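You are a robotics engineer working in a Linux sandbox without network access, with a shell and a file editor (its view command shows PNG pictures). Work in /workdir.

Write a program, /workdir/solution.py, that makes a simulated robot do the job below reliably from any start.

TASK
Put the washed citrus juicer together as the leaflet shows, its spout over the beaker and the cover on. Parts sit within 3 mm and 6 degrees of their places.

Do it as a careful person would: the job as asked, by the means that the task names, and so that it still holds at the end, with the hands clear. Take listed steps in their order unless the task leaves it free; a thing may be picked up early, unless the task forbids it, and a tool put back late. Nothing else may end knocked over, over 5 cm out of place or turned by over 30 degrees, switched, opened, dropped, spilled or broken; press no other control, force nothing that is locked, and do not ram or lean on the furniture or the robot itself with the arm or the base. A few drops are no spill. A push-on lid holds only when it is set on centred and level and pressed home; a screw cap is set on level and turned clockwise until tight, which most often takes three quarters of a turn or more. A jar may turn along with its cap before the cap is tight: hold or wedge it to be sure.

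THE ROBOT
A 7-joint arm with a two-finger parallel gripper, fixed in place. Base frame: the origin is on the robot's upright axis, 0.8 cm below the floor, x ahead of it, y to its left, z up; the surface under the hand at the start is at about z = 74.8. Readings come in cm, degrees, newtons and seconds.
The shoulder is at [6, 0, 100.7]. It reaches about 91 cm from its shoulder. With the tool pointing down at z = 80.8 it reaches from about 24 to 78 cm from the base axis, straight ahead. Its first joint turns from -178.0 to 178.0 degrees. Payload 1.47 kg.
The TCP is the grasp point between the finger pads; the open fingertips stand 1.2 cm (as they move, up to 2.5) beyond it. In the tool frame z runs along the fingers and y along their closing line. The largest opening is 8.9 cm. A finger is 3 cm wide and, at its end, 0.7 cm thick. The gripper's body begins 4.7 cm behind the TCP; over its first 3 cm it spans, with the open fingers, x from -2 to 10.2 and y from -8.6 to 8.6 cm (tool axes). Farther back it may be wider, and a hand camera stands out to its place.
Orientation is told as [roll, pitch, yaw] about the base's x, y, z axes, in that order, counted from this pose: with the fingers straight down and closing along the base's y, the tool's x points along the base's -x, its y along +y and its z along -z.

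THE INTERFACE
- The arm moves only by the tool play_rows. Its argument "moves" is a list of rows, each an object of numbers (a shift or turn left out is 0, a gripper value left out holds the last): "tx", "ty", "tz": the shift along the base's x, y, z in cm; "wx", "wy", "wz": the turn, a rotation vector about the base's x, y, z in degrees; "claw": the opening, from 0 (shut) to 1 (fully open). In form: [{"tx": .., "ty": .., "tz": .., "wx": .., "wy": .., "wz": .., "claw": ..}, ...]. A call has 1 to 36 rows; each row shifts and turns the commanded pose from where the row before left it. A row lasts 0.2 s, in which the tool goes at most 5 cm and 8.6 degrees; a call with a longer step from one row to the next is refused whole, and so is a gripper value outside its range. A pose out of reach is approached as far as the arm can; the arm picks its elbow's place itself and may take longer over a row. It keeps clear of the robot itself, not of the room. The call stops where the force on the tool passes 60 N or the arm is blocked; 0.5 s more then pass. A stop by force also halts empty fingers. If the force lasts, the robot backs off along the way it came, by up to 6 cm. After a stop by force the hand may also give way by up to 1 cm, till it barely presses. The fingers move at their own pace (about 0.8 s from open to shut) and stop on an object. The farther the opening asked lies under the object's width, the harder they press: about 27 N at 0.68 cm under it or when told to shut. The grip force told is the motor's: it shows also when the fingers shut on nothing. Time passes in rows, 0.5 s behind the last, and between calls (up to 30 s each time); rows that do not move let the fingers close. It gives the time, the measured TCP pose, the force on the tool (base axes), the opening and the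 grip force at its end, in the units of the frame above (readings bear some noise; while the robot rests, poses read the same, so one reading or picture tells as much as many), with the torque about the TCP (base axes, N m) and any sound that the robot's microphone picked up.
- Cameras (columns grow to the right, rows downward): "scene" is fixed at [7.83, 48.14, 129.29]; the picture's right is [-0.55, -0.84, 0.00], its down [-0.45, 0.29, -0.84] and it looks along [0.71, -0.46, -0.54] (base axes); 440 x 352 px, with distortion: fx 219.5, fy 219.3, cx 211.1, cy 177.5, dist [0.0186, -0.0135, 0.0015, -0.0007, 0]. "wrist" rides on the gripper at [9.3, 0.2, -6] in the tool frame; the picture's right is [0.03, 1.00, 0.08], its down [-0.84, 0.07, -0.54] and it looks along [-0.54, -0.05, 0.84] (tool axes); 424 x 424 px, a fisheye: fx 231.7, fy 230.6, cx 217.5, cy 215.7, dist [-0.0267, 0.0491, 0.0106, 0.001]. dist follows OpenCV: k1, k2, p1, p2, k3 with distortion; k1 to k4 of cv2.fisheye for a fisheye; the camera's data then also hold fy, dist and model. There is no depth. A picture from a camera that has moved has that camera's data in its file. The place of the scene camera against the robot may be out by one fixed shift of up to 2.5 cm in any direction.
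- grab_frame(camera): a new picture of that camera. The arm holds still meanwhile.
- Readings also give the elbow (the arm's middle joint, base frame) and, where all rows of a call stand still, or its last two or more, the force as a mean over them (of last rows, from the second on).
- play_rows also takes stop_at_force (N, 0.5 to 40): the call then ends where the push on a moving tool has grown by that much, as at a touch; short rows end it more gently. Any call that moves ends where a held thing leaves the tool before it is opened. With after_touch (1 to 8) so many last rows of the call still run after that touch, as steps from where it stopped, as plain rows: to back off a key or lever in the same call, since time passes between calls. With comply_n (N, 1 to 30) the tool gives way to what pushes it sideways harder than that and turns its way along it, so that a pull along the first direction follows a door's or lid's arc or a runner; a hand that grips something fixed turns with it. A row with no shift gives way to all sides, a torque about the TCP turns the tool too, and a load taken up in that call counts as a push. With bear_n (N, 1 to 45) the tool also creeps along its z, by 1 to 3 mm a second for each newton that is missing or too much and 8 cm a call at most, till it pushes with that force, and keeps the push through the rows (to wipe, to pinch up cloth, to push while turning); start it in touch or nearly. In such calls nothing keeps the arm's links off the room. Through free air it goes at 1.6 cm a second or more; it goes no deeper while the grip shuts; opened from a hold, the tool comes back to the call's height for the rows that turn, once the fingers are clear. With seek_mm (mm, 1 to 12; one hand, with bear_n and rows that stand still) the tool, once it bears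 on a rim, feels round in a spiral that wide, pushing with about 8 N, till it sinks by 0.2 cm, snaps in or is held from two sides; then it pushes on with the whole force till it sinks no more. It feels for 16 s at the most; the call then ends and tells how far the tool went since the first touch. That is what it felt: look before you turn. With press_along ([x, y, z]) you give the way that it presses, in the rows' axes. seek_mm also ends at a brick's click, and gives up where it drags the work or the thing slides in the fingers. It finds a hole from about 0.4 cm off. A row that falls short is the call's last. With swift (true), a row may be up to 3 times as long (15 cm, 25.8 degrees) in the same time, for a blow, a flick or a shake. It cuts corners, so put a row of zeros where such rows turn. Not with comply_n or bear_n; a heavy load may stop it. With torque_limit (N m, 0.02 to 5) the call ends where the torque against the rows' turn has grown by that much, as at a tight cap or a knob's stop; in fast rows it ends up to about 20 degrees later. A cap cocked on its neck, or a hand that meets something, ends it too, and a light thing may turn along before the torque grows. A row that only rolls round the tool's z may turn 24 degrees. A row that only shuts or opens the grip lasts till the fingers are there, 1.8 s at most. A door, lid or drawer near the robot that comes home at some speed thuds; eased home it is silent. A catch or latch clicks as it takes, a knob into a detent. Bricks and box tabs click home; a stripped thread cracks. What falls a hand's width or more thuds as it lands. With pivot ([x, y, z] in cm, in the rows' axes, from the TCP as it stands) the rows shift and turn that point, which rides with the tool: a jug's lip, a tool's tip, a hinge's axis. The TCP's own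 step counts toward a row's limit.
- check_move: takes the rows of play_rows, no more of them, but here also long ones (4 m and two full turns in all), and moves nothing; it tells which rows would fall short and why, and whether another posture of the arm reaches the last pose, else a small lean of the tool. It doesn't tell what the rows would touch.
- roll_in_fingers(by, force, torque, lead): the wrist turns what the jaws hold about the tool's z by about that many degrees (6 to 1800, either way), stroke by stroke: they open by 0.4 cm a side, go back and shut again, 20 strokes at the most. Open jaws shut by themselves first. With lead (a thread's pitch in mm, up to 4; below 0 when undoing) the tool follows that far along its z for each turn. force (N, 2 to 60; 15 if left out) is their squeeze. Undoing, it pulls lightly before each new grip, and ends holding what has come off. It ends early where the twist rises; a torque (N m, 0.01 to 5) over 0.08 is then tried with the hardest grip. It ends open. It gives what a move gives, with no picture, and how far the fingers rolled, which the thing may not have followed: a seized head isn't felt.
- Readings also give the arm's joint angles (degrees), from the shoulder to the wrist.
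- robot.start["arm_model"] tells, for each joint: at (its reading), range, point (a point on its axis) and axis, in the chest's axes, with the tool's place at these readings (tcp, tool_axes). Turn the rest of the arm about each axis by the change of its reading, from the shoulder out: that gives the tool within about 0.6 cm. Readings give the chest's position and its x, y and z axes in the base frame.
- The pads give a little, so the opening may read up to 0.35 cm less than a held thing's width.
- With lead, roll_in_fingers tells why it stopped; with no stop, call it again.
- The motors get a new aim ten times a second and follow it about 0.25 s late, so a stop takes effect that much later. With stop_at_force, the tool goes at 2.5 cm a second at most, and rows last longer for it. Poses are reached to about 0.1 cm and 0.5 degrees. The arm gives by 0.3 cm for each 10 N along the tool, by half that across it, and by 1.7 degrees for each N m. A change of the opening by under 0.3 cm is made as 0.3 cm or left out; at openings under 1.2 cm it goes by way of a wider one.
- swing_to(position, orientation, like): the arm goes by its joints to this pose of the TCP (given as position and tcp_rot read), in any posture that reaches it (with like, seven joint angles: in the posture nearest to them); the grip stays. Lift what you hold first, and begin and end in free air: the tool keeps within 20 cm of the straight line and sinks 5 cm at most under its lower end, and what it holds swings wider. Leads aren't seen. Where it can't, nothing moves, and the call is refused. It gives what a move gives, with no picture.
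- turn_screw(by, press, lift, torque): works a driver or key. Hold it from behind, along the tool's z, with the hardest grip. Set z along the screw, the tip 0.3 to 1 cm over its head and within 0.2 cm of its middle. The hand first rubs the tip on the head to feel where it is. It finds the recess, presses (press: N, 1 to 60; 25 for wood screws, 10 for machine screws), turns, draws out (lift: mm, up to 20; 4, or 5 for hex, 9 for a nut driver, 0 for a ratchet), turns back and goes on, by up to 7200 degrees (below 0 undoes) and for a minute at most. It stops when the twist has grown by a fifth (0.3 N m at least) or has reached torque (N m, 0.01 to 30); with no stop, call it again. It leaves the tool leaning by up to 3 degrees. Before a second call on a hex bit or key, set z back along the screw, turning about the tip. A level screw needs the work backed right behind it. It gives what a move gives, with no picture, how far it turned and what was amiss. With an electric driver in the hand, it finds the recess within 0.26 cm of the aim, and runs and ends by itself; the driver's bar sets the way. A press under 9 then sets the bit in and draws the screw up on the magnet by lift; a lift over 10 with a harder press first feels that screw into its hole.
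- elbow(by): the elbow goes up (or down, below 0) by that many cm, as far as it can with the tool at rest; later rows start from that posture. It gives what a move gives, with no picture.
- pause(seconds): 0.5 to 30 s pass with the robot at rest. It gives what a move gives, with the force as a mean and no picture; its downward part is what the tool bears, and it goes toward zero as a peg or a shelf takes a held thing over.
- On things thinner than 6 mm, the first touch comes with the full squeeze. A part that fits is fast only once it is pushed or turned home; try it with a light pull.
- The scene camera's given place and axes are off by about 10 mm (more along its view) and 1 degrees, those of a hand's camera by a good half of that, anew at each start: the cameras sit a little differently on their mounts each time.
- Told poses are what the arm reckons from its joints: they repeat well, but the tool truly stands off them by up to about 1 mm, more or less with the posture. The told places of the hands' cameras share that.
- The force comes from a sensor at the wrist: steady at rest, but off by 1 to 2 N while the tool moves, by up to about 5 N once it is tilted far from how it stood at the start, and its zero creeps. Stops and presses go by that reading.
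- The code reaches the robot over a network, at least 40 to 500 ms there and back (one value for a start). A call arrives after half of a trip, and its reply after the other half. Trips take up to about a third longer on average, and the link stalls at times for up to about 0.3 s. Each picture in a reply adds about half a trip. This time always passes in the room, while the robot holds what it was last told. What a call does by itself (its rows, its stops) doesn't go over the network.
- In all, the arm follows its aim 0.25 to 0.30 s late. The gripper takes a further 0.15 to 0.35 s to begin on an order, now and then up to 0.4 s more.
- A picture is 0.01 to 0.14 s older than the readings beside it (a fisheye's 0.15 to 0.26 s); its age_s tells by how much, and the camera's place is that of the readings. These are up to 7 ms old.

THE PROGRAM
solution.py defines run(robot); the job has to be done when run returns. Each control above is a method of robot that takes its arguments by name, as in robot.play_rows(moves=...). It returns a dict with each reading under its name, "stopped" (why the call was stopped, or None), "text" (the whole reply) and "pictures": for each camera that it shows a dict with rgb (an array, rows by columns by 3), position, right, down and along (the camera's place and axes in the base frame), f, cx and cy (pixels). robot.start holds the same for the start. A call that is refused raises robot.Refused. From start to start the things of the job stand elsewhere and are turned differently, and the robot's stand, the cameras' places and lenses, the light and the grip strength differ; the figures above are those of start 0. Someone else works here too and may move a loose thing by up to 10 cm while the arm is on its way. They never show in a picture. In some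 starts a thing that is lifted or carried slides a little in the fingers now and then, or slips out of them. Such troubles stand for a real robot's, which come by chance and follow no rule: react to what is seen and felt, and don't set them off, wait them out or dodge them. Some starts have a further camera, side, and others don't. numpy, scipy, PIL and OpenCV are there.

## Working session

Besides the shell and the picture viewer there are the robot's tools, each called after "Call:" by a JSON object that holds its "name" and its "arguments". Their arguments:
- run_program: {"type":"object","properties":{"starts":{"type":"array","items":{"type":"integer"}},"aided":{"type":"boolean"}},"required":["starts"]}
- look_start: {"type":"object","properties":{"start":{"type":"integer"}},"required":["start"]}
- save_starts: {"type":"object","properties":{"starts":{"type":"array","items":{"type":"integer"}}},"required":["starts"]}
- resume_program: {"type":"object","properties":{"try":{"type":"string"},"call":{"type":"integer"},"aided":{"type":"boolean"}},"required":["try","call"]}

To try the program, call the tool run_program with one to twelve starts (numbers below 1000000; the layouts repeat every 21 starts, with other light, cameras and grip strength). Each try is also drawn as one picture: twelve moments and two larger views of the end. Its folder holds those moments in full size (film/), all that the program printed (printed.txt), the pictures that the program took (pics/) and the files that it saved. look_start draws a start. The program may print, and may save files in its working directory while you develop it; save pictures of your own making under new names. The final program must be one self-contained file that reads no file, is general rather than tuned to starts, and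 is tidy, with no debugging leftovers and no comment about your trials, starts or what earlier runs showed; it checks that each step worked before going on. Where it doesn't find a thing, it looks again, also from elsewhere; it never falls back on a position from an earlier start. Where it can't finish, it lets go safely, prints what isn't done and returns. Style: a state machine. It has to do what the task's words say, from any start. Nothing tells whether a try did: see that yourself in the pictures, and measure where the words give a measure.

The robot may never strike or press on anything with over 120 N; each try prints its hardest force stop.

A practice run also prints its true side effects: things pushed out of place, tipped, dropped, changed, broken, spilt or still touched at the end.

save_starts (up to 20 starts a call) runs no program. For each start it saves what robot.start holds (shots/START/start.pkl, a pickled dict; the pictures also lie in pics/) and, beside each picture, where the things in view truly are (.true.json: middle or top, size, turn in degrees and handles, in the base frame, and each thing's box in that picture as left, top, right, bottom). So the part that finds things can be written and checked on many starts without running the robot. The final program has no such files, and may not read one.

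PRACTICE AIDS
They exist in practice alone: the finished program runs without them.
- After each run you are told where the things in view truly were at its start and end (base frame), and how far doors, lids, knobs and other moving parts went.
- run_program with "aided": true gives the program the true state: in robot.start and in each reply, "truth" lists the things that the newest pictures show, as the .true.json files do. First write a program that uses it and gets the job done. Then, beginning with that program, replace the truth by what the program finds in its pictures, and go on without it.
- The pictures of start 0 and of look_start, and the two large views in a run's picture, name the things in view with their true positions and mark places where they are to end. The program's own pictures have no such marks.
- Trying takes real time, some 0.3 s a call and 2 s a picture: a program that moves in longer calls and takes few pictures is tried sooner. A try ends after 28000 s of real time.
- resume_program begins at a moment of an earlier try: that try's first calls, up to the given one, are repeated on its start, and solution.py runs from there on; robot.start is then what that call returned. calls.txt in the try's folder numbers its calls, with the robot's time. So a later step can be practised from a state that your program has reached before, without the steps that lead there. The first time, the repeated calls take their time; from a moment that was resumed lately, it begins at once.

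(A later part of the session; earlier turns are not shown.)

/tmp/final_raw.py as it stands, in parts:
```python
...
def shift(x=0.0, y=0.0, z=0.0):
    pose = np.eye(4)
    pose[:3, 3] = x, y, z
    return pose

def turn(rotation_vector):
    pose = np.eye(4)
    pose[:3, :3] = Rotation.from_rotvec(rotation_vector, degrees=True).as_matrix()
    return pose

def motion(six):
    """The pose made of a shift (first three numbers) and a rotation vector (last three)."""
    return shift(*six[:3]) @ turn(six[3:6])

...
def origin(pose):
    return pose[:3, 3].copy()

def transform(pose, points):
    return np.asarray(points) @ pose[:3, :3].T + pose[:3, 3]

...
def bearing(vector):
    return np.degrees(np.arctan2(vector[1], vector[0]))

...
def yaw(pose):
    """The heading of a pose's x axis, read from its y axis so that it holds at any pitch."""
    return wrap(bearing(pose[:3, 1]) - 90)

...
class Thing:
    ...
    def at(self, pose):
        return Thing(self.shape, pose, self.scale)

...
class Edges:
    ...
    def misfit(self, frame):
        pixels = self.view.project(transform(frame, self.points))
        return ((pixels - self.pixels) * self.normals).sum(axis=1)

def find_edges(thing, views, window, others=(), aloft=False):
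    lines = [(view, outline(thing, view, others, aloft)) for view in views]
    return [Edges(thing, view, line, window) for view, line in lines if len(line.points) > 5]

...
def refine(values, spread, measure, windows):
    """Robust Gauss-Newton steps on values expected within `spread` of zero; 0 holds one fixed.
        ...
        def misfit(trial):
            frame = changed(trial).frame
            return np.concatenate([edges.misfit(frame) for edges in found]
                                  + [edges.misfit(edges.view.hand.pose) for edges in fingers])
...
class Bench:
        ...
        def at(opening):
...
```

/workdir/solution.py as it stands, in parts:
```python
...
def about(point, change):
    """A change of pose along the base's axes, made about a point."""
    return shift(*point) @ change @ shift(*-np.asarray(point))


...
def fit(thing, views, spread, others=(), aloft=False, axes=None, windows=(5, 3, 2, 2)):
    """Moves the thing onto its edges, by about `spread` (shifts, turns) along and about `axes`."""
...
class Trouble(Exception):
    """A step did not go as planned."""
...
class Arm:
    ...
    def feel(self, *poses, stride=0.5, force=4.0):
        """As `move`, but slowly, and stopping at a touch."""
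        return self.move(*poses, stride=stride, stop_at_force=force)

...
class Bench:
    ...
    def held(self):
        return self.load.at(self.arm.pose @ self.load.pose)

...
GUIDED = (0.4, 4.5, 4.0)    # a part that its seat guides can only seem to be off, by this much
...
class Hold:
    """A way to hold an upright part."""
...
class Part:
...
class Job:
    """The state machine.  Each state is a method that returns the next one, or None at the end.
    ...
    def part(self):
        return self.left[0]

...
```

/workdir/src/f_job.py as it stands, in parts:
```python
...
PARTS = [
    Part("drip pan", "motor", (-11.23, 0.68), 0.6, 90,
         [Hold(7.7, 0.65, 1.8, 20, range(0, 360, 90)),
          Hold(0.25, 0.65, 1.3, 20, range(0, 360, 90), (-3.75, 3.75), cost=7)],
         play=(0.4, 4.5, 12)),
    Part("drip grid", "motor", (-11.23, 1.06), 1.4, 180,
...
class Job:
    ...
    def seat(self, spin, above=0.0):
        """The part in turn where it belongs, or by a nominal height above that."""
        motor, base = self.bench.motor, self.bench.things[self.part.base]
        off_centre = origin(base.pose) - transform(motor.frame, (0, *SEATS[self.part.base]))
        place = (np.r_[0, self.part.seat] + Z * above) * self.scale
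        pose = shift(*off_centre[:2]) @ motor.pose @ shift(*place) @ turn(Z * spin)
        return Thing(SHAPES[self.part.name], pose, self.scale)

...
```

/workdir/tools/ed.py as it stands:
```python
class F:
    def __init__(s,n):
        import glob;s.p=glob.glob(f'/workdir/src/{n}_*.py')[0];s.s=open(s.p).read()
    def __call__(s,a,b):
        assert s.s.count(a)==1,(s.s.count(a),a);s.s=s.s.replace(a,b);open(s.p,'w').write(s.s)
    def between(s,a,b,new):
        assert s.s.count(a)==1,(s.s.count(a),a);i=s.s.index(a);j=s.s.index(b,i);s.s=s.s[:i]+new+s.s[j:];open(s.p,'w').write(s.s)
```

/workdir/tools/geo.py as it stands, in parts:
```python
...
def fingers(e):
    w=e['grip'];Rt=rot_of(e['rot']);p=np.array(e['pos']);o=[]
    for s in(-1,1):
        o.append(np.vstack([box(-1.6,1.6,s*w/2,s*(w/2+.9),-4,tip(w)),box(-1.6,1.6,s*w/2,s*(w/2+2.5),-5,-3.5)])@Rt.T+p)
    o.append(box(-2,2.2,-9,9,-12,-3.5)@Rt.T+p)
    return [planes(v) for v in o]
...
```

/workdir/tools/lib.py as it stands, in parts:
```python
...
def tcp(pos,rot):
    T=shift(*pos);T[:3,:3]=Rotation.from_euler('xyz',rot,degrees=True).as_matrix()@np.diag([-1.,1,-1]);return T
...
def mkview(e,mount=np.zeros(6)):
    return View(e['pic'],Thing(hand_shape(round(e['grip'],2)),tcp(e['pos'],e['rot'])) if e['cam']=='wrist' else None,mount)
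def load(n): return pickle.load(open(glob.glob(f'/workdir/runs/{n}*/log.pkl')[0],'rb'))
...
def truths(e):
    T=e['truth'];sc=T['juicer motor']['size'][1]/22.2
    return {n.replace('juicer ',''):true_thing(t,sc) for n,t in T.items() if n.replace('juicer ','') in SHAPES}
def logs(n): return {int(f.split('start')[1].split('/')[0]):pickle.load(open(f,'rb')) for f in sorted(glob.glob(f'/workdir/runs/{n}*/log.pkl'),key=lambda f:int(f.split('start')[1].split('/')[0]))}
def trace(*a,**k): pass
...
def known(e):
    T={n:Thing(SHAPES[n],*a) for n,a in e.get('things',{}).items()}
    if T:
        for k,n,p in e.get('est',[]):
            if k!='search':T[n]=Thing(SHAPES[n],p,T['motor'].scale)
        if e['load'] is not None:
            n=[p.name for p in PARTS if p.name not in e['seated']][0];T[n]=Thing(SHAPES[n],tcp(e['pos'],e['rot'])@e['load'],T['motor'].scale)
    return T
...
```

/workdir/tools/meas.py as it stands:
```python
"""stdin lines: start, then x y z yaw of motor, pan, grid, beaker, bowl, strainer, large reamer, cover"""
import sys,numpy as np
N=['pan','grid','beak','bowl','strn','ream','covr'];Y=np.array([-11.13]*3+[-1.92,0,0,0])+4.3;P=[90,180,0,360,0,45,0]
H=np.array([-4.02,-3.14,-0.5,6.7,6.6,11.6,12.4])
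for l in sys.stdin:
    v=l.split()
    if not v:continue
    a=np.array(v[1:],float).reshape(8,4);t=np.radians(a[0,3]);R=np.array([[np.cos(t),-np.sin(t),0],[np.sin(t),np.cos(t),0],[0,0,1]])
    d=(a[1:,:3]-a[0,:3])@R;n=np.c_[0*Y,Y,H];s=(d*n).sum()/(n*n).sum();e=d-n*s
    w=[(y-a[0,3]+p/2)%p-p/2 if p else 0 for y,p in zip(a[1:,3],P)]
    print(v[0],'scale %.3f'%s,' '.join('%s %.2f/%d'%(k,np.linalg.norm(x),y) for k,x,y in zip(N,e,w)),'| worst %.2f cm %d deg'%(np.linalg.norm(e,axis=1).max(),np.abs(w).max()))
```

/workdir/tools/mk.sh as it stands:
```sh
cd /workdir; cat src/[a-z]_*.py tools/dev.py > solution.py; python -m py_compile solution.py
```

```bash
cd /workdir/tools && python3 meas.py <<'EOF'
1016 53.4 43.9 80.3 127 59.2 48.4 76.1 37 59.2 48.5 77.0 127 59.1 48.4 79.8 0 51.3 42.6 87.4 126 49.6 41.4 87.3 0 49.7 41.4 92.5 -144 49.6 41.4 93.4 0
2004 62.4 2.7 79.8 121 68.6 6.3 75.5 31 68.6 6.4 76.4 -60 68.6 6.4 79.2 0 60.3 1.5 86.9 120 58.5 0.5 86.7 0 58.5 0.4 92.0 -59 58.5 0.5 92.9 0
3010 49.0 -15.9 80.2 29 52.2 -21.8 76.3 119 52.2 -21.8 77.1 29 52.2 -21.8 79.7 0 47.9 -13.7 86.9 29 47.0 -12.1 86.8 0 47.0 -12.1 91.7 -62 47.0 -12.1 92.5 0
4027 66.9 6.1 79.4 18 69.2 -0.9 75.1 -72 69.2 -0.9 76.0 18 69.1 -0.9 78.8 0 66.0 8.7 86.6 17 65.3 10.7 86.4 0 65.5 10.6 91.8 17 65.3 10.6 92.6 0
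5044 55.0 5.8 79.2 -143 51.0 11.3 75.3 -143 51.0 11.3 76.1 37 51.1 11.2 78.7 0 56.5 4.0 85.9 -144 57.6 2.4 85.9 0 57.6 2.4 90.8 83 57.6 2.5 91.6 0
6061 56.2 -8.4 79.4 78 63.6 -10.1 75.0 -12 63.7 -10.2 76.0 -102 63.7 -10.1 78.8 0 53.8 -7.7 86.7 77 51.7 -7.2 86.6 0 51.6 -7.3 92.0 -58 51.8 -7.2 92.9 0
7078 56.6 -2.2 78.8 -76 50.0 -3.8 74.8 -166 50.1 -3.7 75.7 104 50.0 -3.7 78.3 0 58.9 -1.5 85.6 -75 60.8 -1.0 85.5 0 60.8 -1.1 90.5 105 60.8 -1.0 91.3 0
8095 65.9 2.9 80.1 11 67.3 -3.8 76.0 11 67.3 -3.7 76.9 11 67.3 -3.8 79.5 0 65.5 5.4 86.9 11 65.1 7.3 86.8 0 65.2 7.2 91.8 -80 65.2 7.3 92.6 0
9112 54.2 -5.1 79.8 -49 48.7 -9.8 75.6 -49 48.8 -9.7 76.5 131 48.8 -9.8 79.3 0 56.1 -3.2 86.9 -48 57.6 -1.9 86.8 0 57.6 -1.9 92.0 -139 57.6 -2.0 92.9 0
10130 53.3 43.8 80.3 126 59.2 48.0 76.1 36 59.2 47.9 77.0 126 59.1 48.0 79.8 0 51.1 42.3 87.4 126 49.5 41.2 87.3 0 49.5 41.2 92.5 -145 49.6 41.2 93.4 0
11147 63.5 -4.4 79.2 -13 62.1 -11.4 75.1 -13 62.1 -11.4 76.0 -13 62.2 -11.2 78.7 0 64.0 -1.8 86.1 -12 64.4 0.1 86.1 0 64.5 0.1 91.2 167 64.4 0.1 92.0 0
12165 54.9 1.4 80.0 45 59.8 -3.5 75.9 -135 59.8 -3.4 76.8 45 59.9 -3.5 79.5 0 53.1 3.2 87.0 45 51.7 4.6 86.8 0 51.7 4.6 92.0 43 51.6 4.7 92.8 0
EOF
cd ../runs; awk '{printf "%s", ($4=="grab_frame"? "["$1"] ": $4=="swing_to"? "S": $4=="pause"? "":"r")}' 047_start3010/calls.txt; python3 - <<'EOF'
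import glob,cv2,numpy as np
ims=[]
for s in (1016,2004,3010,4027,5044,6061,7078,8095,9112,10130,11147,12165):
    im=cv2.imread(sorted(glob.glob(f'047_start{s}/pics/*wrist.png'))[-2])[::-1,::-1];im=cv2.resize(im,(300,300),interpolation=cv2.INTER_AREA);cv2.putText(im,str(s),(4,20),0,.6,(0,255,255),2);ims.append(im)
cv2.imwrite('/workdir/v/a.png',np.vstack([np.hstack(ims[i:i+4]) for i in (0,4,8)]))
EOF
```

```text
1016 scale 1.059 pan 0.16/0 grid 0.25/0 beak 0.17/0 bowl 0.23/-1 strn 0.29/0 ream 0.26/-1 covr 0.29/0 | worst 0.29 cm 1 deg
2004 scale 1.054 pan 0.13/0 grid 0.10/-1 beak 0.08/0 bowl 0.11/-1 strn 0.15/0 ream 0.04/0 covr 0.14/0 | worst 0.15 cm 1 deg
3010 scale 0.991 pan 0.12/0 grid 0.09/0 beak 0.08/0 bowl 0.16/0 strn 0.11/0 ream 0.10/-1 covr 0.10/0 | worst 0.16 cm 1 deg
4027 scale 1.075 pan 0.04/0 grid 0.04/0 beak 0.09/0 bowl 0.20/-1 strn 0.28/0 ream 0.13/-1 covr 0.24/0 | worst 0.28 cm 1 deg
5044 scale 0.996 pan 0.16/0 grid 0.12/0 beak 0.20/0 bowl 0.12/-1 strn 0.13/0 ream 0.05/1 covr 0.13/0 | worst 0.20 cm 1 deg
6061 scale 1.095 pan 0.17/0 grid 0.31/0 beak 0.24/0 bowl 0.22/-1 strn 0.25/0 ream 0.16/-1 covr 0.31/0 | worst 0.31 cm 1 deg
7078 scale 1.004 pan 0.09/0 grid 0.23/0 beak 0.17/0 bowl 0.14/1 strn 0.17/0 ream 0.08/1 covr 0.16/0 | worst 0.23 cm 1 deg
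8095 scale 1.010 pan 0.12/0 grid 0.19/0 beak 0.14/0 bowl 0.16/0 strn 0.15/0 ream 0.13/-1 covr 0.19/0 | worst 0.19 cm 1 deg
9112 scale 1.057 pan 0.08/0 grid 0.14/0 beak 0.06/0 bowl 0.25/1 strn 0.22/0 ream 0.23/0 covr 0.12/0 | worst 0.25 cm 1 deg
10130 scale 1.056 pan 0.09/0 grid 0.15/0 beak 0.06/0 bowl 0.17/0 strn 0.15/0 ream 0.15/-1 covr 0.07/0 | worst 0.17 cm 1 deg
11147 scale 1.037 pan 0.23/0 grid 0.22/0 beak 0.31/0 bowl 0.21/1 strn 0.19/0 ream 0.16/0 covr 0.20/0 | worst 0.31 cm 1 deg
12165 scale 1.032 pan 0.13/0 grid 0.21/0 beak 0.09/0 bowl 0.12/0 strn 0.09/0 ream 0.09/-2 covr 0.23/0 | worst 0.23 cm 2 deg
S[3] S[6] S[9] S[12] S[15] S[18] S[21] S[24] S[27] S[30] rr[34] r[37] rr[41] S[44] r[47] rrrrr[54] S[57] rr[61] r[64] rr[68] S[71] r[74] rr[78] rrr[83] S[86] rr[90] r[93] rr[97] S[100] r[103] rr[107] rrr[112] S[115] rr[119] r[122] rrrrrrrrrrrr[136] S[139] r[142] rr[146] rr[150] rrrrrrrrr[161] S[164] S[167] rr[171] r[174] rr[178] S[181] r[184] rr[188] rrr[193] S[196] S[199] S[202] rr[206] r[209] rr[213] S[216] r[219] rr[223] rrr[228] S[231] rr[235] r[238] rr[242] S[245] r[248] rr[252] rrrrr[259] S[262] rr[266] r[269] rr[273] S[276] r[279] rr[283] rrr[288] S[291] rr[295] r[298] rr[302] rrr[307] S[310] S[313] S[316] S[319] rr[323] r[326] rr[330] S[333] r[336] rr[340] rrr[345] S[348] S[351] r
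```

View /workdir/v/a.png

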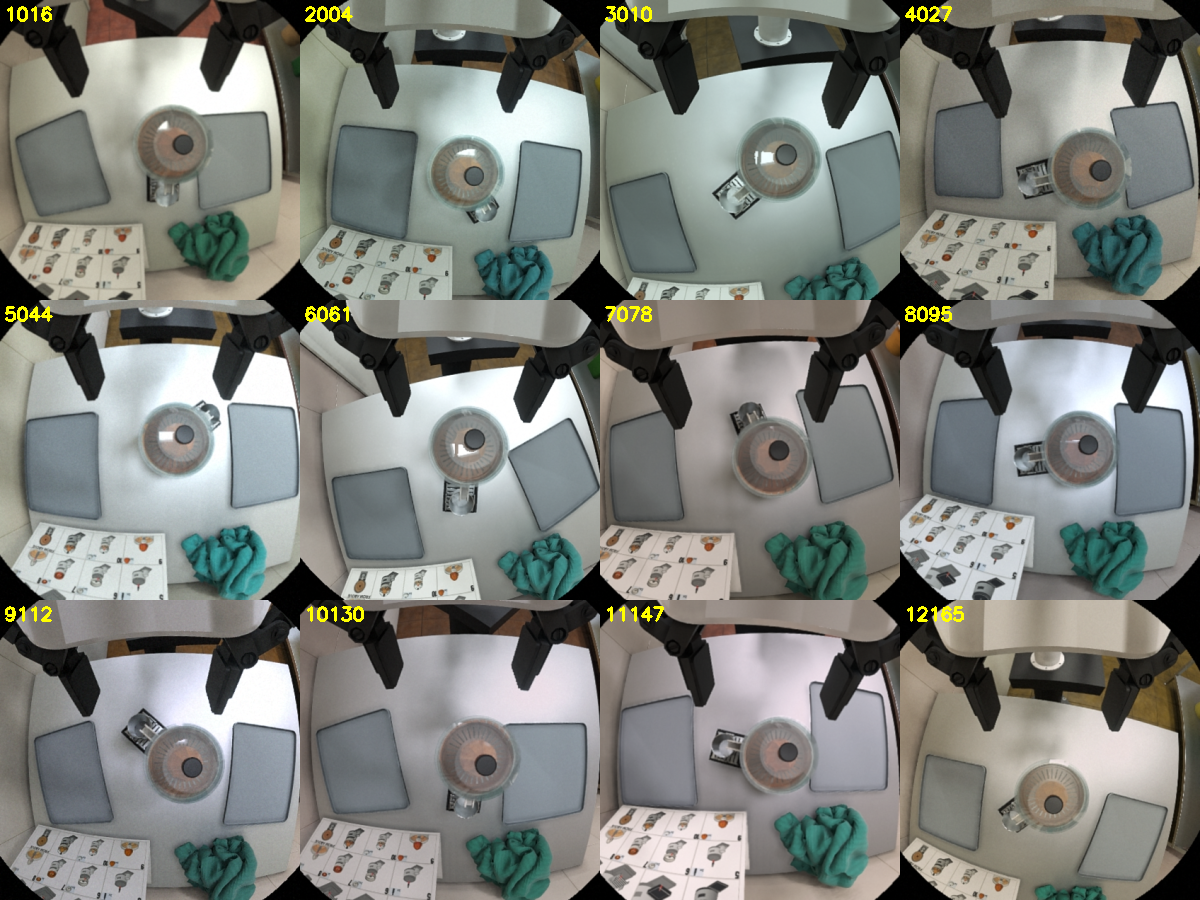

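```bash
cd /workdir/tools && export OMP_NUM_THREADS=1 && cat > split.py <<'EOF'
"""split.py RUN..: placing error by source, in the tool's level axes"""
from lib import *
import collections
E=collections.defaultdict(list)
for r in sys.argv[1:]:
  for s,L in logs(r).items():
    if len(L[-1].get('seated',[]))<9:continue
    for p in PARTS:
        n=p.name;I=[i for i,e in enumerate(L) if e['tag'].endswith('fit_in '+n)]
        if not I:continue
        e=L[I[-1]];a=next(x for x in L[I[-1]:] if 'inspect' in x['tag']);K=known(e);T=truths(e);T2=truths(a);T3=truths(L[-1])
        A=turn(Z*yaw(tcp(e['pos'],e['rot'])))[:3,:3]
        ts=lambda T:transform(T['motor'].frame,(0,max(p.seat[0],-11.13)+.03,0));ks=transform(K['motor'].frame,(0,p.seat[0],0))
        E[n].append([(v@A)[:2] for v in (origin(K[n].pose)-ks,ks-ts(T),origin(T[n].pose)-origin(K[n].pose),origin(T2[n].pose)-ts(T2)-origin(T[n].pose)+ts(T),origin(T3[n].pose)-ts(T3)-origin(T2[n].pose)+ts(T2),origin(T3[n].pose)-ts(T3))])
print('%14s'%'',*['%-25s'%k for k in('believed off','motor belief','load belief','on release','later','final')])
for n,v in E.items():
    v=np.array(v);print('%14s'%n,*['%5.2f±%.2f %5.2f±%.2f   |'%(m[0],s[0],m[1],s[1]) for m,s in zip(v.mean(0),v.std(0))],'rms %.3f max %.2f'%(np.sqrt((v[:,-1]**2).sum(1).mean()),norm(v[:,-1],axis=1).max()),len(v))
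EOF
python3 split.py 034 035 040 042; sed -n '/STATE fit_in drip grid/,/STATE inspect/p;/STATE fit_in juice bowl/,/STATE inspect/p' ../runs/042_start173/trace.txt | grep -v "pic\|^load\|^juicer" | cut -c1-150; grep -h "^ *off" ../runs/042*/trace.txt | tr -d '[]' | awk '{for(i=2;i<=7;i++){s[i]+=$i;q[i]+=$i*$i};n++}END{for(i=2;i<=7;i++)printf "%.3f±%.3f ",s[i]/n,sqrt(q[i]/n-(s[i]/n)^2);print n}'
```

```text
               believed off              motor belief              load belief               on release                later                     final                    
      drip pan -0.05±0.11 -0.00±0.11   | -0.04±0.09  0.01±0.15   |  0.04±0.09 -0.00±0.06   |  0.00±0.06  0.01±0.06   |  0.02±0.07 -0.02±0.08   | -0.03±0.07 -0.01±0.08   | rms 0.111 max 0.22 40
     drip grid  0.00±0.11 -0.02±0.08   | -0.07±0.07  0.00±0.07   |  0.05±0.07  0.00±0.05   | -0.01±0.04  0.01±0.04   |  0.00±0.02 -0.00±0.02   | -0.02±0.10 -0.01±0.10   | rms 0.141 max 0.26 40
  juice beaker -0.05±0.06 -0.01±0.06   | -0.01±0.09 -0.02±0.07   | -0.00±0.08  0.01±0.06   |  0.01±0.04  0.00±0.03   | -0.00±0.02 -0.00±0.01   | -0.05±0.11 -0.01±0.10   | rms 0.160 max 0.28 40
   drive shaft -0.01±0.08 -0.01±0.04   |  0.00±0.05 -0.03±0.05   |  0.02±0.10  0.02±0.06   | -0.02±0.06  0.01±0.06   |  0.01±0.05 -0.02±0.05   |  0.00±0.05 -0.03±0.04   | rms 0.074 max 0.13 40
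    juice bowl -0.00±0.04 -0.01±0.05   |  0.00±0.07 -0.01±0.05   |  0.05±0.06  0.01±0.06   | -0.00±0.05  0.01±0.05   | -0.01±0.10  0.02±0.14   |  0.04±0.10  0.01±0.12   | rms 0.159 max 0.23 40
 pulp strainer -0.03±0.04 -0.00±0.04   | -0.03±0.07 -0.04±0.06   |  0.03±0.05  0.05±0.06   |  0.00±0.07 -0.12±0.07   |  0.01±0.06  0.02±0.08   | -0.02±0.08 -0.10±0.09   | rms 0.164 max 0.28 40
  small reamer -0.03±0.03  0.00±0.04   | -0.00±0.07 -0.09±0.07   |  0.03±0.06  0.01±0.05   |  0.00±0.06  0.04±0.07   | -0.00±0.04  0.01±0.03   | -0.00±0.06 -0.03±0.05   | rms 0.080 max 0.16 40
  large reamer -0.02±0.04  0.03±0.03   | -0.02±0.08 -0.10±0.07   |  0.01±0.04  0.01±0.06   |  0.01±0.04  0.01±0.02   |  0.00±0.02  0.00±0.00   | -0.01±0.07 -0.05±0.07   | rms 0.115 max 0.21 40
    dust cover -0.07±0.06  0.00±0.04   |  0.01±0.10 -0.10±0.09   |  0.05±0.08  0.01±0.06   |  0.01±0.04  0.01±0.04   |  0.01±0.05  0.02±0.06   |  0.01±0.09 -0.06±0.11   | rms 0.156 max 0.26 40
STATE fit_in drip grid
         off [-0.    0.02 -0.05] [ 0.09 -0.11 -0.18]
      #77 play_ t163 [53.33, 12.42, 79.68] [0.0, 0.1, -95.7] F [0.1, 0.1, -0.2] T [0.0, 0.02, 0.02] w 6.91 26.9 q [16, 19, -1, 124, 1, 38, -70]  
         off [0.02 0.01 0.01] [ 0.09 -0.11 -0.26]
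      #78 play_ t167 [53.35, 12.41, 77.97] [-0.1, 0.1, -95.5] F [-0.1, -0.2, 0.6] T [0.01, 0.0, 0.0] w 6.91 26.9 q [16, 21, -1, 124, 1, 35, -70] stopp
         off [0.01 0.01 0.  ] [ 0.  0. -0.]
gap drip grid 0.03 [0. 0. 0.] False | err [-0.05  0.03 -0.08] tool [ 0.02 -0.05] yaw 0.4 tilt 0/0 | TRUE rel [  0.   -11.07   1.1 ] yaw 0.0
STATE square_up drip grid
STATE let_go drip grid
      #81 play_ t171 [53.36, 12.42, 77.97] [-0.1, 0.0, -95.5] F [0.0, 0.2, 0.4] T [-0.02, 0.0, 0.0] w 7.92 0.0 q [16, 21, -1, 124, 1, 35, -70]  
         off [0.01 0.01 0.  ] [-0.1   0.01 -0.  ]
      #82 play_ t173 [53.28, 12.37, 90.0] [0.0, 0.1, -95.5] F [0.2, 0.0, 0.0] T [0.0, 0.03, 0.0] w 7.92 0.1 q [15, 8, -1, 119, 0, 53, -70]  
         off [-0.07 -0.04 -0.03] [-0.01 -0.1  -0.  ]
      #83 play_ t174 [53.28, 12.38, 90.01] [-0.1, 0.1, -95.5] F [0.1, 0.3, 0.1] T [-0.04, 0.01, 0.01] w 8.88 0.1 q [15, 8, -1, 119, 0, 53, -70]  
         off [-0.07 -0.03 -0.02] [ 0.  0. -0.]
STATE inspect drip grid
STATE fit_in juice bowl
         off [-0.01  0.02  0.  ] [-0.04 -0.09 -0.26]
      #181 play_ t402 [57.6, -0.55, 90.13] [0.0, -0.1, -109.8] F [-0.1, 0.0, -0.3] T [-0.01, -0.04, 0.01] w 0.43 26.6 q [-4, 13, 4, 112, -1, 55, -70] 
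         off [-0.02  0.02  0.06] [-0.13 -0.06  0.19]
      #182 play_ t406 [57.68, -0.55, 88.41] [-0.1, 0.0, -109.8] F [-0.2, 0.3, 0.6] T [0.02, -0.04, 0.01] w 0.43 26.2 q [-4, 14, 4, 114, -1, 52, -70] s
         off [-0.05  0.04  0.  ] [-0.13 -0.06 -0.1 ]
gap juice bowl 0.07 [0. 0. 0.] False | err [ 0.01 -0.   -0.03] tool [-0.    0.01] yaw 0.7 tilt 0/0 | TRUE rel [0.15 0.06 9.84] yaw 0.0
STATE square_up juice bowl
STATE let_go juice bowl
      #185 play_ t410 [57.63, -0.52, 88.41] [0.0, 0.0, -109.8] F [0.0, 0.2, 0.2] T [-0.02, -0.01, 0.01] w 1.39 0.0 q [-4, 14, 4, 114, -1, 52, -70]  
         off [-0.05  0.03  0.  ] [-0.03 -0.09  0.  ]
      #186 play_ t411 [57.65, -0.55, 95.33] [0.0, 0.0, -109.8] F [-0.2, 0.4, 0.0] T [-0.06, -0.03, 0.02] w 1.39 0.2 q [-4, 10, 4, 108, -1, 63, -70]  
         off [-0.03  0.    0.  ] [-0.03 -0.09  0.  ]
      #187 play_ t413 [57.66, -0.55, 95.3] [0.0, 0.0, -109.8] F [-0.1, 0.4, 0.0] T [-0.06, -0.01, 0.01] w 8.88 0.0 q [-4, 10, 4, 108, -1, 63, -70]  
         off [-0.02  0.   -0.03] [-0.03 -0.09  0.  ]
STATE inspect juice bowl
-0.004±0.036 0.001±0.040 0.006±0.058 0.002±0.112 -0.001±0.110 -0.003±0.124 2790
```

```bash
cd /workdir/tools && export OMP_NUM_THREADS=1 && cat > est.py <<'EOF'
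"""est.py RUN..: how well different estimates give a held part's offset from the motor's seat"""
from lib import *
import collections
from multiprocessing import Pool
def one(f):
    L=pickle.load(open(f,'rb'));out={}
    if len(L[-1].get('seated',[]))<9:return out
    last=lambda t:[i for i,e in enumerate(L) if e['tag'].endswith(t)][-1]
    def vo(i):
        e=L[i];K=known(e);return mkview(e,e['mount']),[t for k,t in K.items() if k!='motor']
    def mfit(M,I):
        W=[vo(i) for i in I];ax=shift(*origin(M.pose));mv=lambda v:M.at(ax@motion(v)@inv(ax)@M.pose)
        def me(v,w):
            fd=sum((find_edges(mv(v),[a],w,o,True) for a,o in W),[])
            return np.concatenate([[]]+[x.strength for x in fd]),lambda t:np.concatenate([x.misfit(mv(t).frame) for x in fd])
        return mv(refine(np.zeros(6),[.5,.5,0,0,0,3],me,(4,3,2,2)))
    for n in ('drip grid','juice beaker'):
        i=last('fit_in '+n);e=L[i];K=known(e);T=truths(e);A=turn(Z*yaw(tcp(e['pos'],e['rot'])))[:3,:3]
        true=origin(T[n].pose)-transform(T['motor'].frame,(0,-11.13,0));H=origin(K[n].pose);S=lambda M:transform(M.frame,(0,-11.23,0))
        near=[k for k in range(last('inspect drip pan'),i) if L[k]['tag'].split()[1] in('inspect','fit_in') or L[k+1]['tag'].split()[1]=='fit_in']
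        C={'none':H,'belief':S(K['motor']),'calib':S(known(L[last('approach drip pan')])['motor'])+S(T['motor'])-S(truths(L[last('approach drip pan')])['motor']),
           'same':S(mfit(K['motor'],[i-1])),'high':S(mfit(K['motor'],[last('carry '+n)])),'all':S(mfit(K['motor'],near)),'insp':S(mfit(K['motor'],[k for k in near if 'inspect' in L[k]['tag']]))}
        for k,s in C.items():out[n,k]=((true-(H-s))@A)[:2]
        if n=='juice beaker':
            for k,s in C.items():out[n,'grid-'+k]=((origin(T['drip grid'].pose)-origin(T[n].pose)+H-s)@A)[:2]
    return out
if __name__=='__main__':
    R=[o for o in Pool(4).map(one,[f for r in sys.argv[1:] for f in sorted(glob.glob(f'/workdir/runs/{r}*/log.pkl'))]) if o]
    pickle.dump(R,open('/tmp/est.pkl','wb'))
    for k in R[0]:
        v=np.array([o[k] for o in R]);print(k,v.mean(0),np.round(v.std(0),3).tolist(),'rms %.3f max %.2f'%(np.sqrt((v**2).sum(1).mean()),norm(v,axis=1).max()))
EOF
python3 est.py 034 035 040 042
```

```text
('drip grid', 'none') [ 0.01 -0.01] [0.105, 0.107] rms 0.151 max 0.32
('drip grid', 'belief') [0.01 0.  ] [0.086, 0.069] rms 0.111 max 0.21
('drip grid', 'calib') [0.02 0.01] [0.084, 0.074] rms 0.114 max 0.24
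('drip grid', 'same') [ 0.03 -0.  ] [0.089, 0.072] rms 0.119 max 0.29
('drip grid', 'high') [ 0.02 -0.  ] [0.084, 0.072] rms 0.111 max 0.19
('drip grid', 'all') [ 0.03 -0.  ] [0.082, 0.063] rms 0.108 max 0.21
('drip grid', 'insp') [0.01 0.  ] [0.076, 0.075] rms 0.107 max 0.23
('juice beaker', 'none') [-0.05 -0.02] [0.108, 0.107] rms 0.162 max 0.33
('juice beaker', 'belief') [-0.   -0.01] [0.086, 0.073] rms 0.113 max 0.21
('juice beaker', 'calib') [0. 0.] [0.09, 0.076] rms 0.118 max 0.26
('juice beaker', 'same') [ 0.02 -0.01] [0.083, 0.079] rms 0.116 max 0.21
('juice beaker', 'high') [ 0.01 -0.02] [0.097, 0.071] rms 0.122 max 0.27
('juice beaker', 'all') [ 0.01 -0.01] [0.089, 0.07] rms 0.114 max 0.25
('juice beaker', 'insp') [ 0.01 -0.01] [0.092, 0.07] rms 0.117 max 0.27
('juice beaker', 'grid-none') [ 0.02 -0.  ] [0.068, 0.061] rms 0.095 max 0.20
('juice beaker', 'grid-belief') [-0.02 -0.01] [0.088, 0.072] rms 0.117 max 0.28
('juice beaker', 'grid-calib') [-0.03 -0.03] [0.109, 0.089] rms 0.147 max 0.28
('juice beaker', 'grid-same') [-0.05 -0.02] [0.114, 0.085] rms 0.151 max 0.31
('juice beaker', 'grid-high') [-0.04 -0.01] [0.116, 0.083] rms 0.147 max 0.38
('juice beaker', 'grid-all') [-0.04 -0.02] [0.103, 0.085] rms 0.141 max 0.36
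('juice beaker', 'grid-insp') [-0.04 -0.01] [0.114, 0.088] rms 0.150 max 0.38
```

```bash
cd /workdir/tools && export OMP_NUM_THREADS=1 && cat > bw.py <<'EOF'
from lib import *
import collections
E=collections.defaultdict(list);rows=[]
for r in sys.argv[1:]:
  for s,L in logs(r).items():
    if len(L[-1].get('seated',[]))<9:continue
    last=lambda t:[e for e in L if e['tag'].endswith(t)][-1]
    e=last('fit_in pulp strainer');P=tcp(e['pos'],e['rot']);w=bearing(origin(P)-origin(truths(e)['pulp strainer'].pose));A=turn(Z*w)[:3,:3]
    def off(e,n='juice bowl'):T=truths(e);return origin(T[n].pose)-transform(T['motor'].frame,(0,.02,0))
    for t in ('inspect juice bowl','fit_in pulp strainer','inspect pulp strainer','fit_in small reamer','inspect large reamer','fit_in dust cover','inspect dust cover'):
        E[t].append(np.r_[off(last(t))[:2],(off(last(t))@A)[:2]])
    for n in ('pulp strainer','dust cover'):
        d=off(L[-1],n)-off(L[-1]);E[n+' - bowl'].append(np.r_[d[:2],(d@A)[:2]])
    rows.append((round(w),round(bearing(off(last('inspect pulp strainer')))),round(norm(off(last('inspect pulp strainer'))[:2]),2)))
for k,v in E.items():v=np.array(v);print('%24s'%k,'world',v.mean(0)[:2],'toward fingers',v.mean(0)[2:],'rms %.3f'%np.sqrt((v[:,:2]**2).sum(1).mean()))
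print(' '.join('%d>%d/%.2f'%x for x in sorted(rows)))
EOF
python3 bw.py 034 035 040 042
```

```text
      inspect juice bowl world [0.03 0.03] toward fingers [ 0.01 -0.03] rms 0.112
    fit_in pulp strainer world [0.03 0.03] toward fingers [ 0.01 -0.03] rms 0.118
   inspect pulp strainer world [-0.01  0.12] toward fingers [ 0.13 -0.02] rms 0.158
     fit_in small reamer world [-0.01  0.12] toward fingers [ 0.12 -0.02] rms 0.155
    inspect large reamer world [-0.01  0.12] toward fingers [ 0.12 -0.02] rms 0.155
       fit_in dust cover world [-0.01  0.12] toward fingers [ 0.12 -0.02] rms 0.153
      inspect dust cover world [-0.01  0.12] toward fingers [ 0.12 -0.02] rms 0.153
    pulp strainer - bowl world [-0.  0.] toward fingers [ 0. -0.] rms 0.069
       dust cover - bowl world [ 0.   -0.02] toward fingers [-0.03 -0.  ] rms 0.101
-170>-177/0.20 71>63/0.21 71>75/0.05 73>66/0.13 77>80/0.20 77>81/0.16 78>-11/0.03 81>123/0.17 83>83/0.13 87>101/0.18 90>70/0.19 96>96/0.16 98>34/0.10 99>96/0.16 100>57/0.09 100>103/0.07 101>106/0.18 103>37/0.21 103>62/0.14 103>126/0.22 105>33/0.06 105>100/0.18 105>150/0.19 106>102/0.13 107>56/0.12 107>111/0.15 108>124/0.15 110>68/0.10 111>81/0.19 111>126/0.11 115>80/0.12 116>100/0.23 117>100/0.23 119>104/0.19 122>97/0.22 140>-22/0.10 141>150/0.18 142>164/0.08 153>92/0.13 170>139/0.11
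```

```bash
cd /workdir/tools && cat > /tmp/e45.py <<'EOF'
from ed import F
f=F('d')
f('''    def seek(self''','''    def adjust(self, change, force):
        """Eases a load that bears and sets it down changed; if that is resisted, as it was."""
        start, lift = self.aim, shift(z=0.25)
        free = self.feel(lift @ start, lift @ change @ start, force=force)
        self.feel(change @ start if free else start, stride=0.15, force=3)
        return free

    def seek(self''')
f=F('f')
f('''    play: tuple = GUIDED    # by what shift, turn and lean it may seem off its place
''','''    play: tuple = GUIDED    # by what shift, turn and lean it may seem off its place
    loose: bool = False     # whether it fits so loosely that it is centred by sight
''')
f('''          Hold(0.27, 1.42, 2.2, 20, range(90, 360, 180), (-3.35, 3.35), cost=7)]),
''','''          Hold(0.27, 1.42, 2.2, 20, range(90, 360, 180), (-3.35, 3.35), cost=7)], loose=True),
''')
f('Part("juice beaker", "drip grid",','Part("juice beaker", "motor",')
f('steady=18, play=(0.18, 4.5, 4)),','steady=18, play=(0.18, 4.5, 4), loose=True),')
f('''        """Takes out the twist that a part may have got in the fingers.

        That of the shaft cannot be seen''','''        """Takes out the twist that a part may have got in the fingers, and centres a loose fit.

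        The shaft's twist cannot be seen''')
f.between('''            lift, goal = shift(z=0.25), about(axis''','''        return self.let_go''','''            if not arm.adjust(about(axis, turn(Z * twist)), force=8):
                raise Trouble(f"the {self.part.name} does not turn into line")
        to_centre = (origin(seat) - origin(bench.held.pose))[:2]
        if self.part.loose and norm(to_centre) > 0.07:
            arm.adjust(shift(*to_centre), force=4)
            trace("centre", self.part.name, to_centre, (origin(seat) - origin(bench.held.pose))[:2], arm.hindrance)  # DEV
''')
EOF
PYTHONPATH=. python3 /tmp/e45.py; sh mk.sh; cd ..; cat >> solution.py <<'EOF'
_fp=Job.find_part
def find_part(self):
    return self.withdraw if len(self.bench.seated)>=3 else _fp(self)
Job.find_part=find_part
EOF
python3 -m py_compile solution.py
```

```text
(no output)
```

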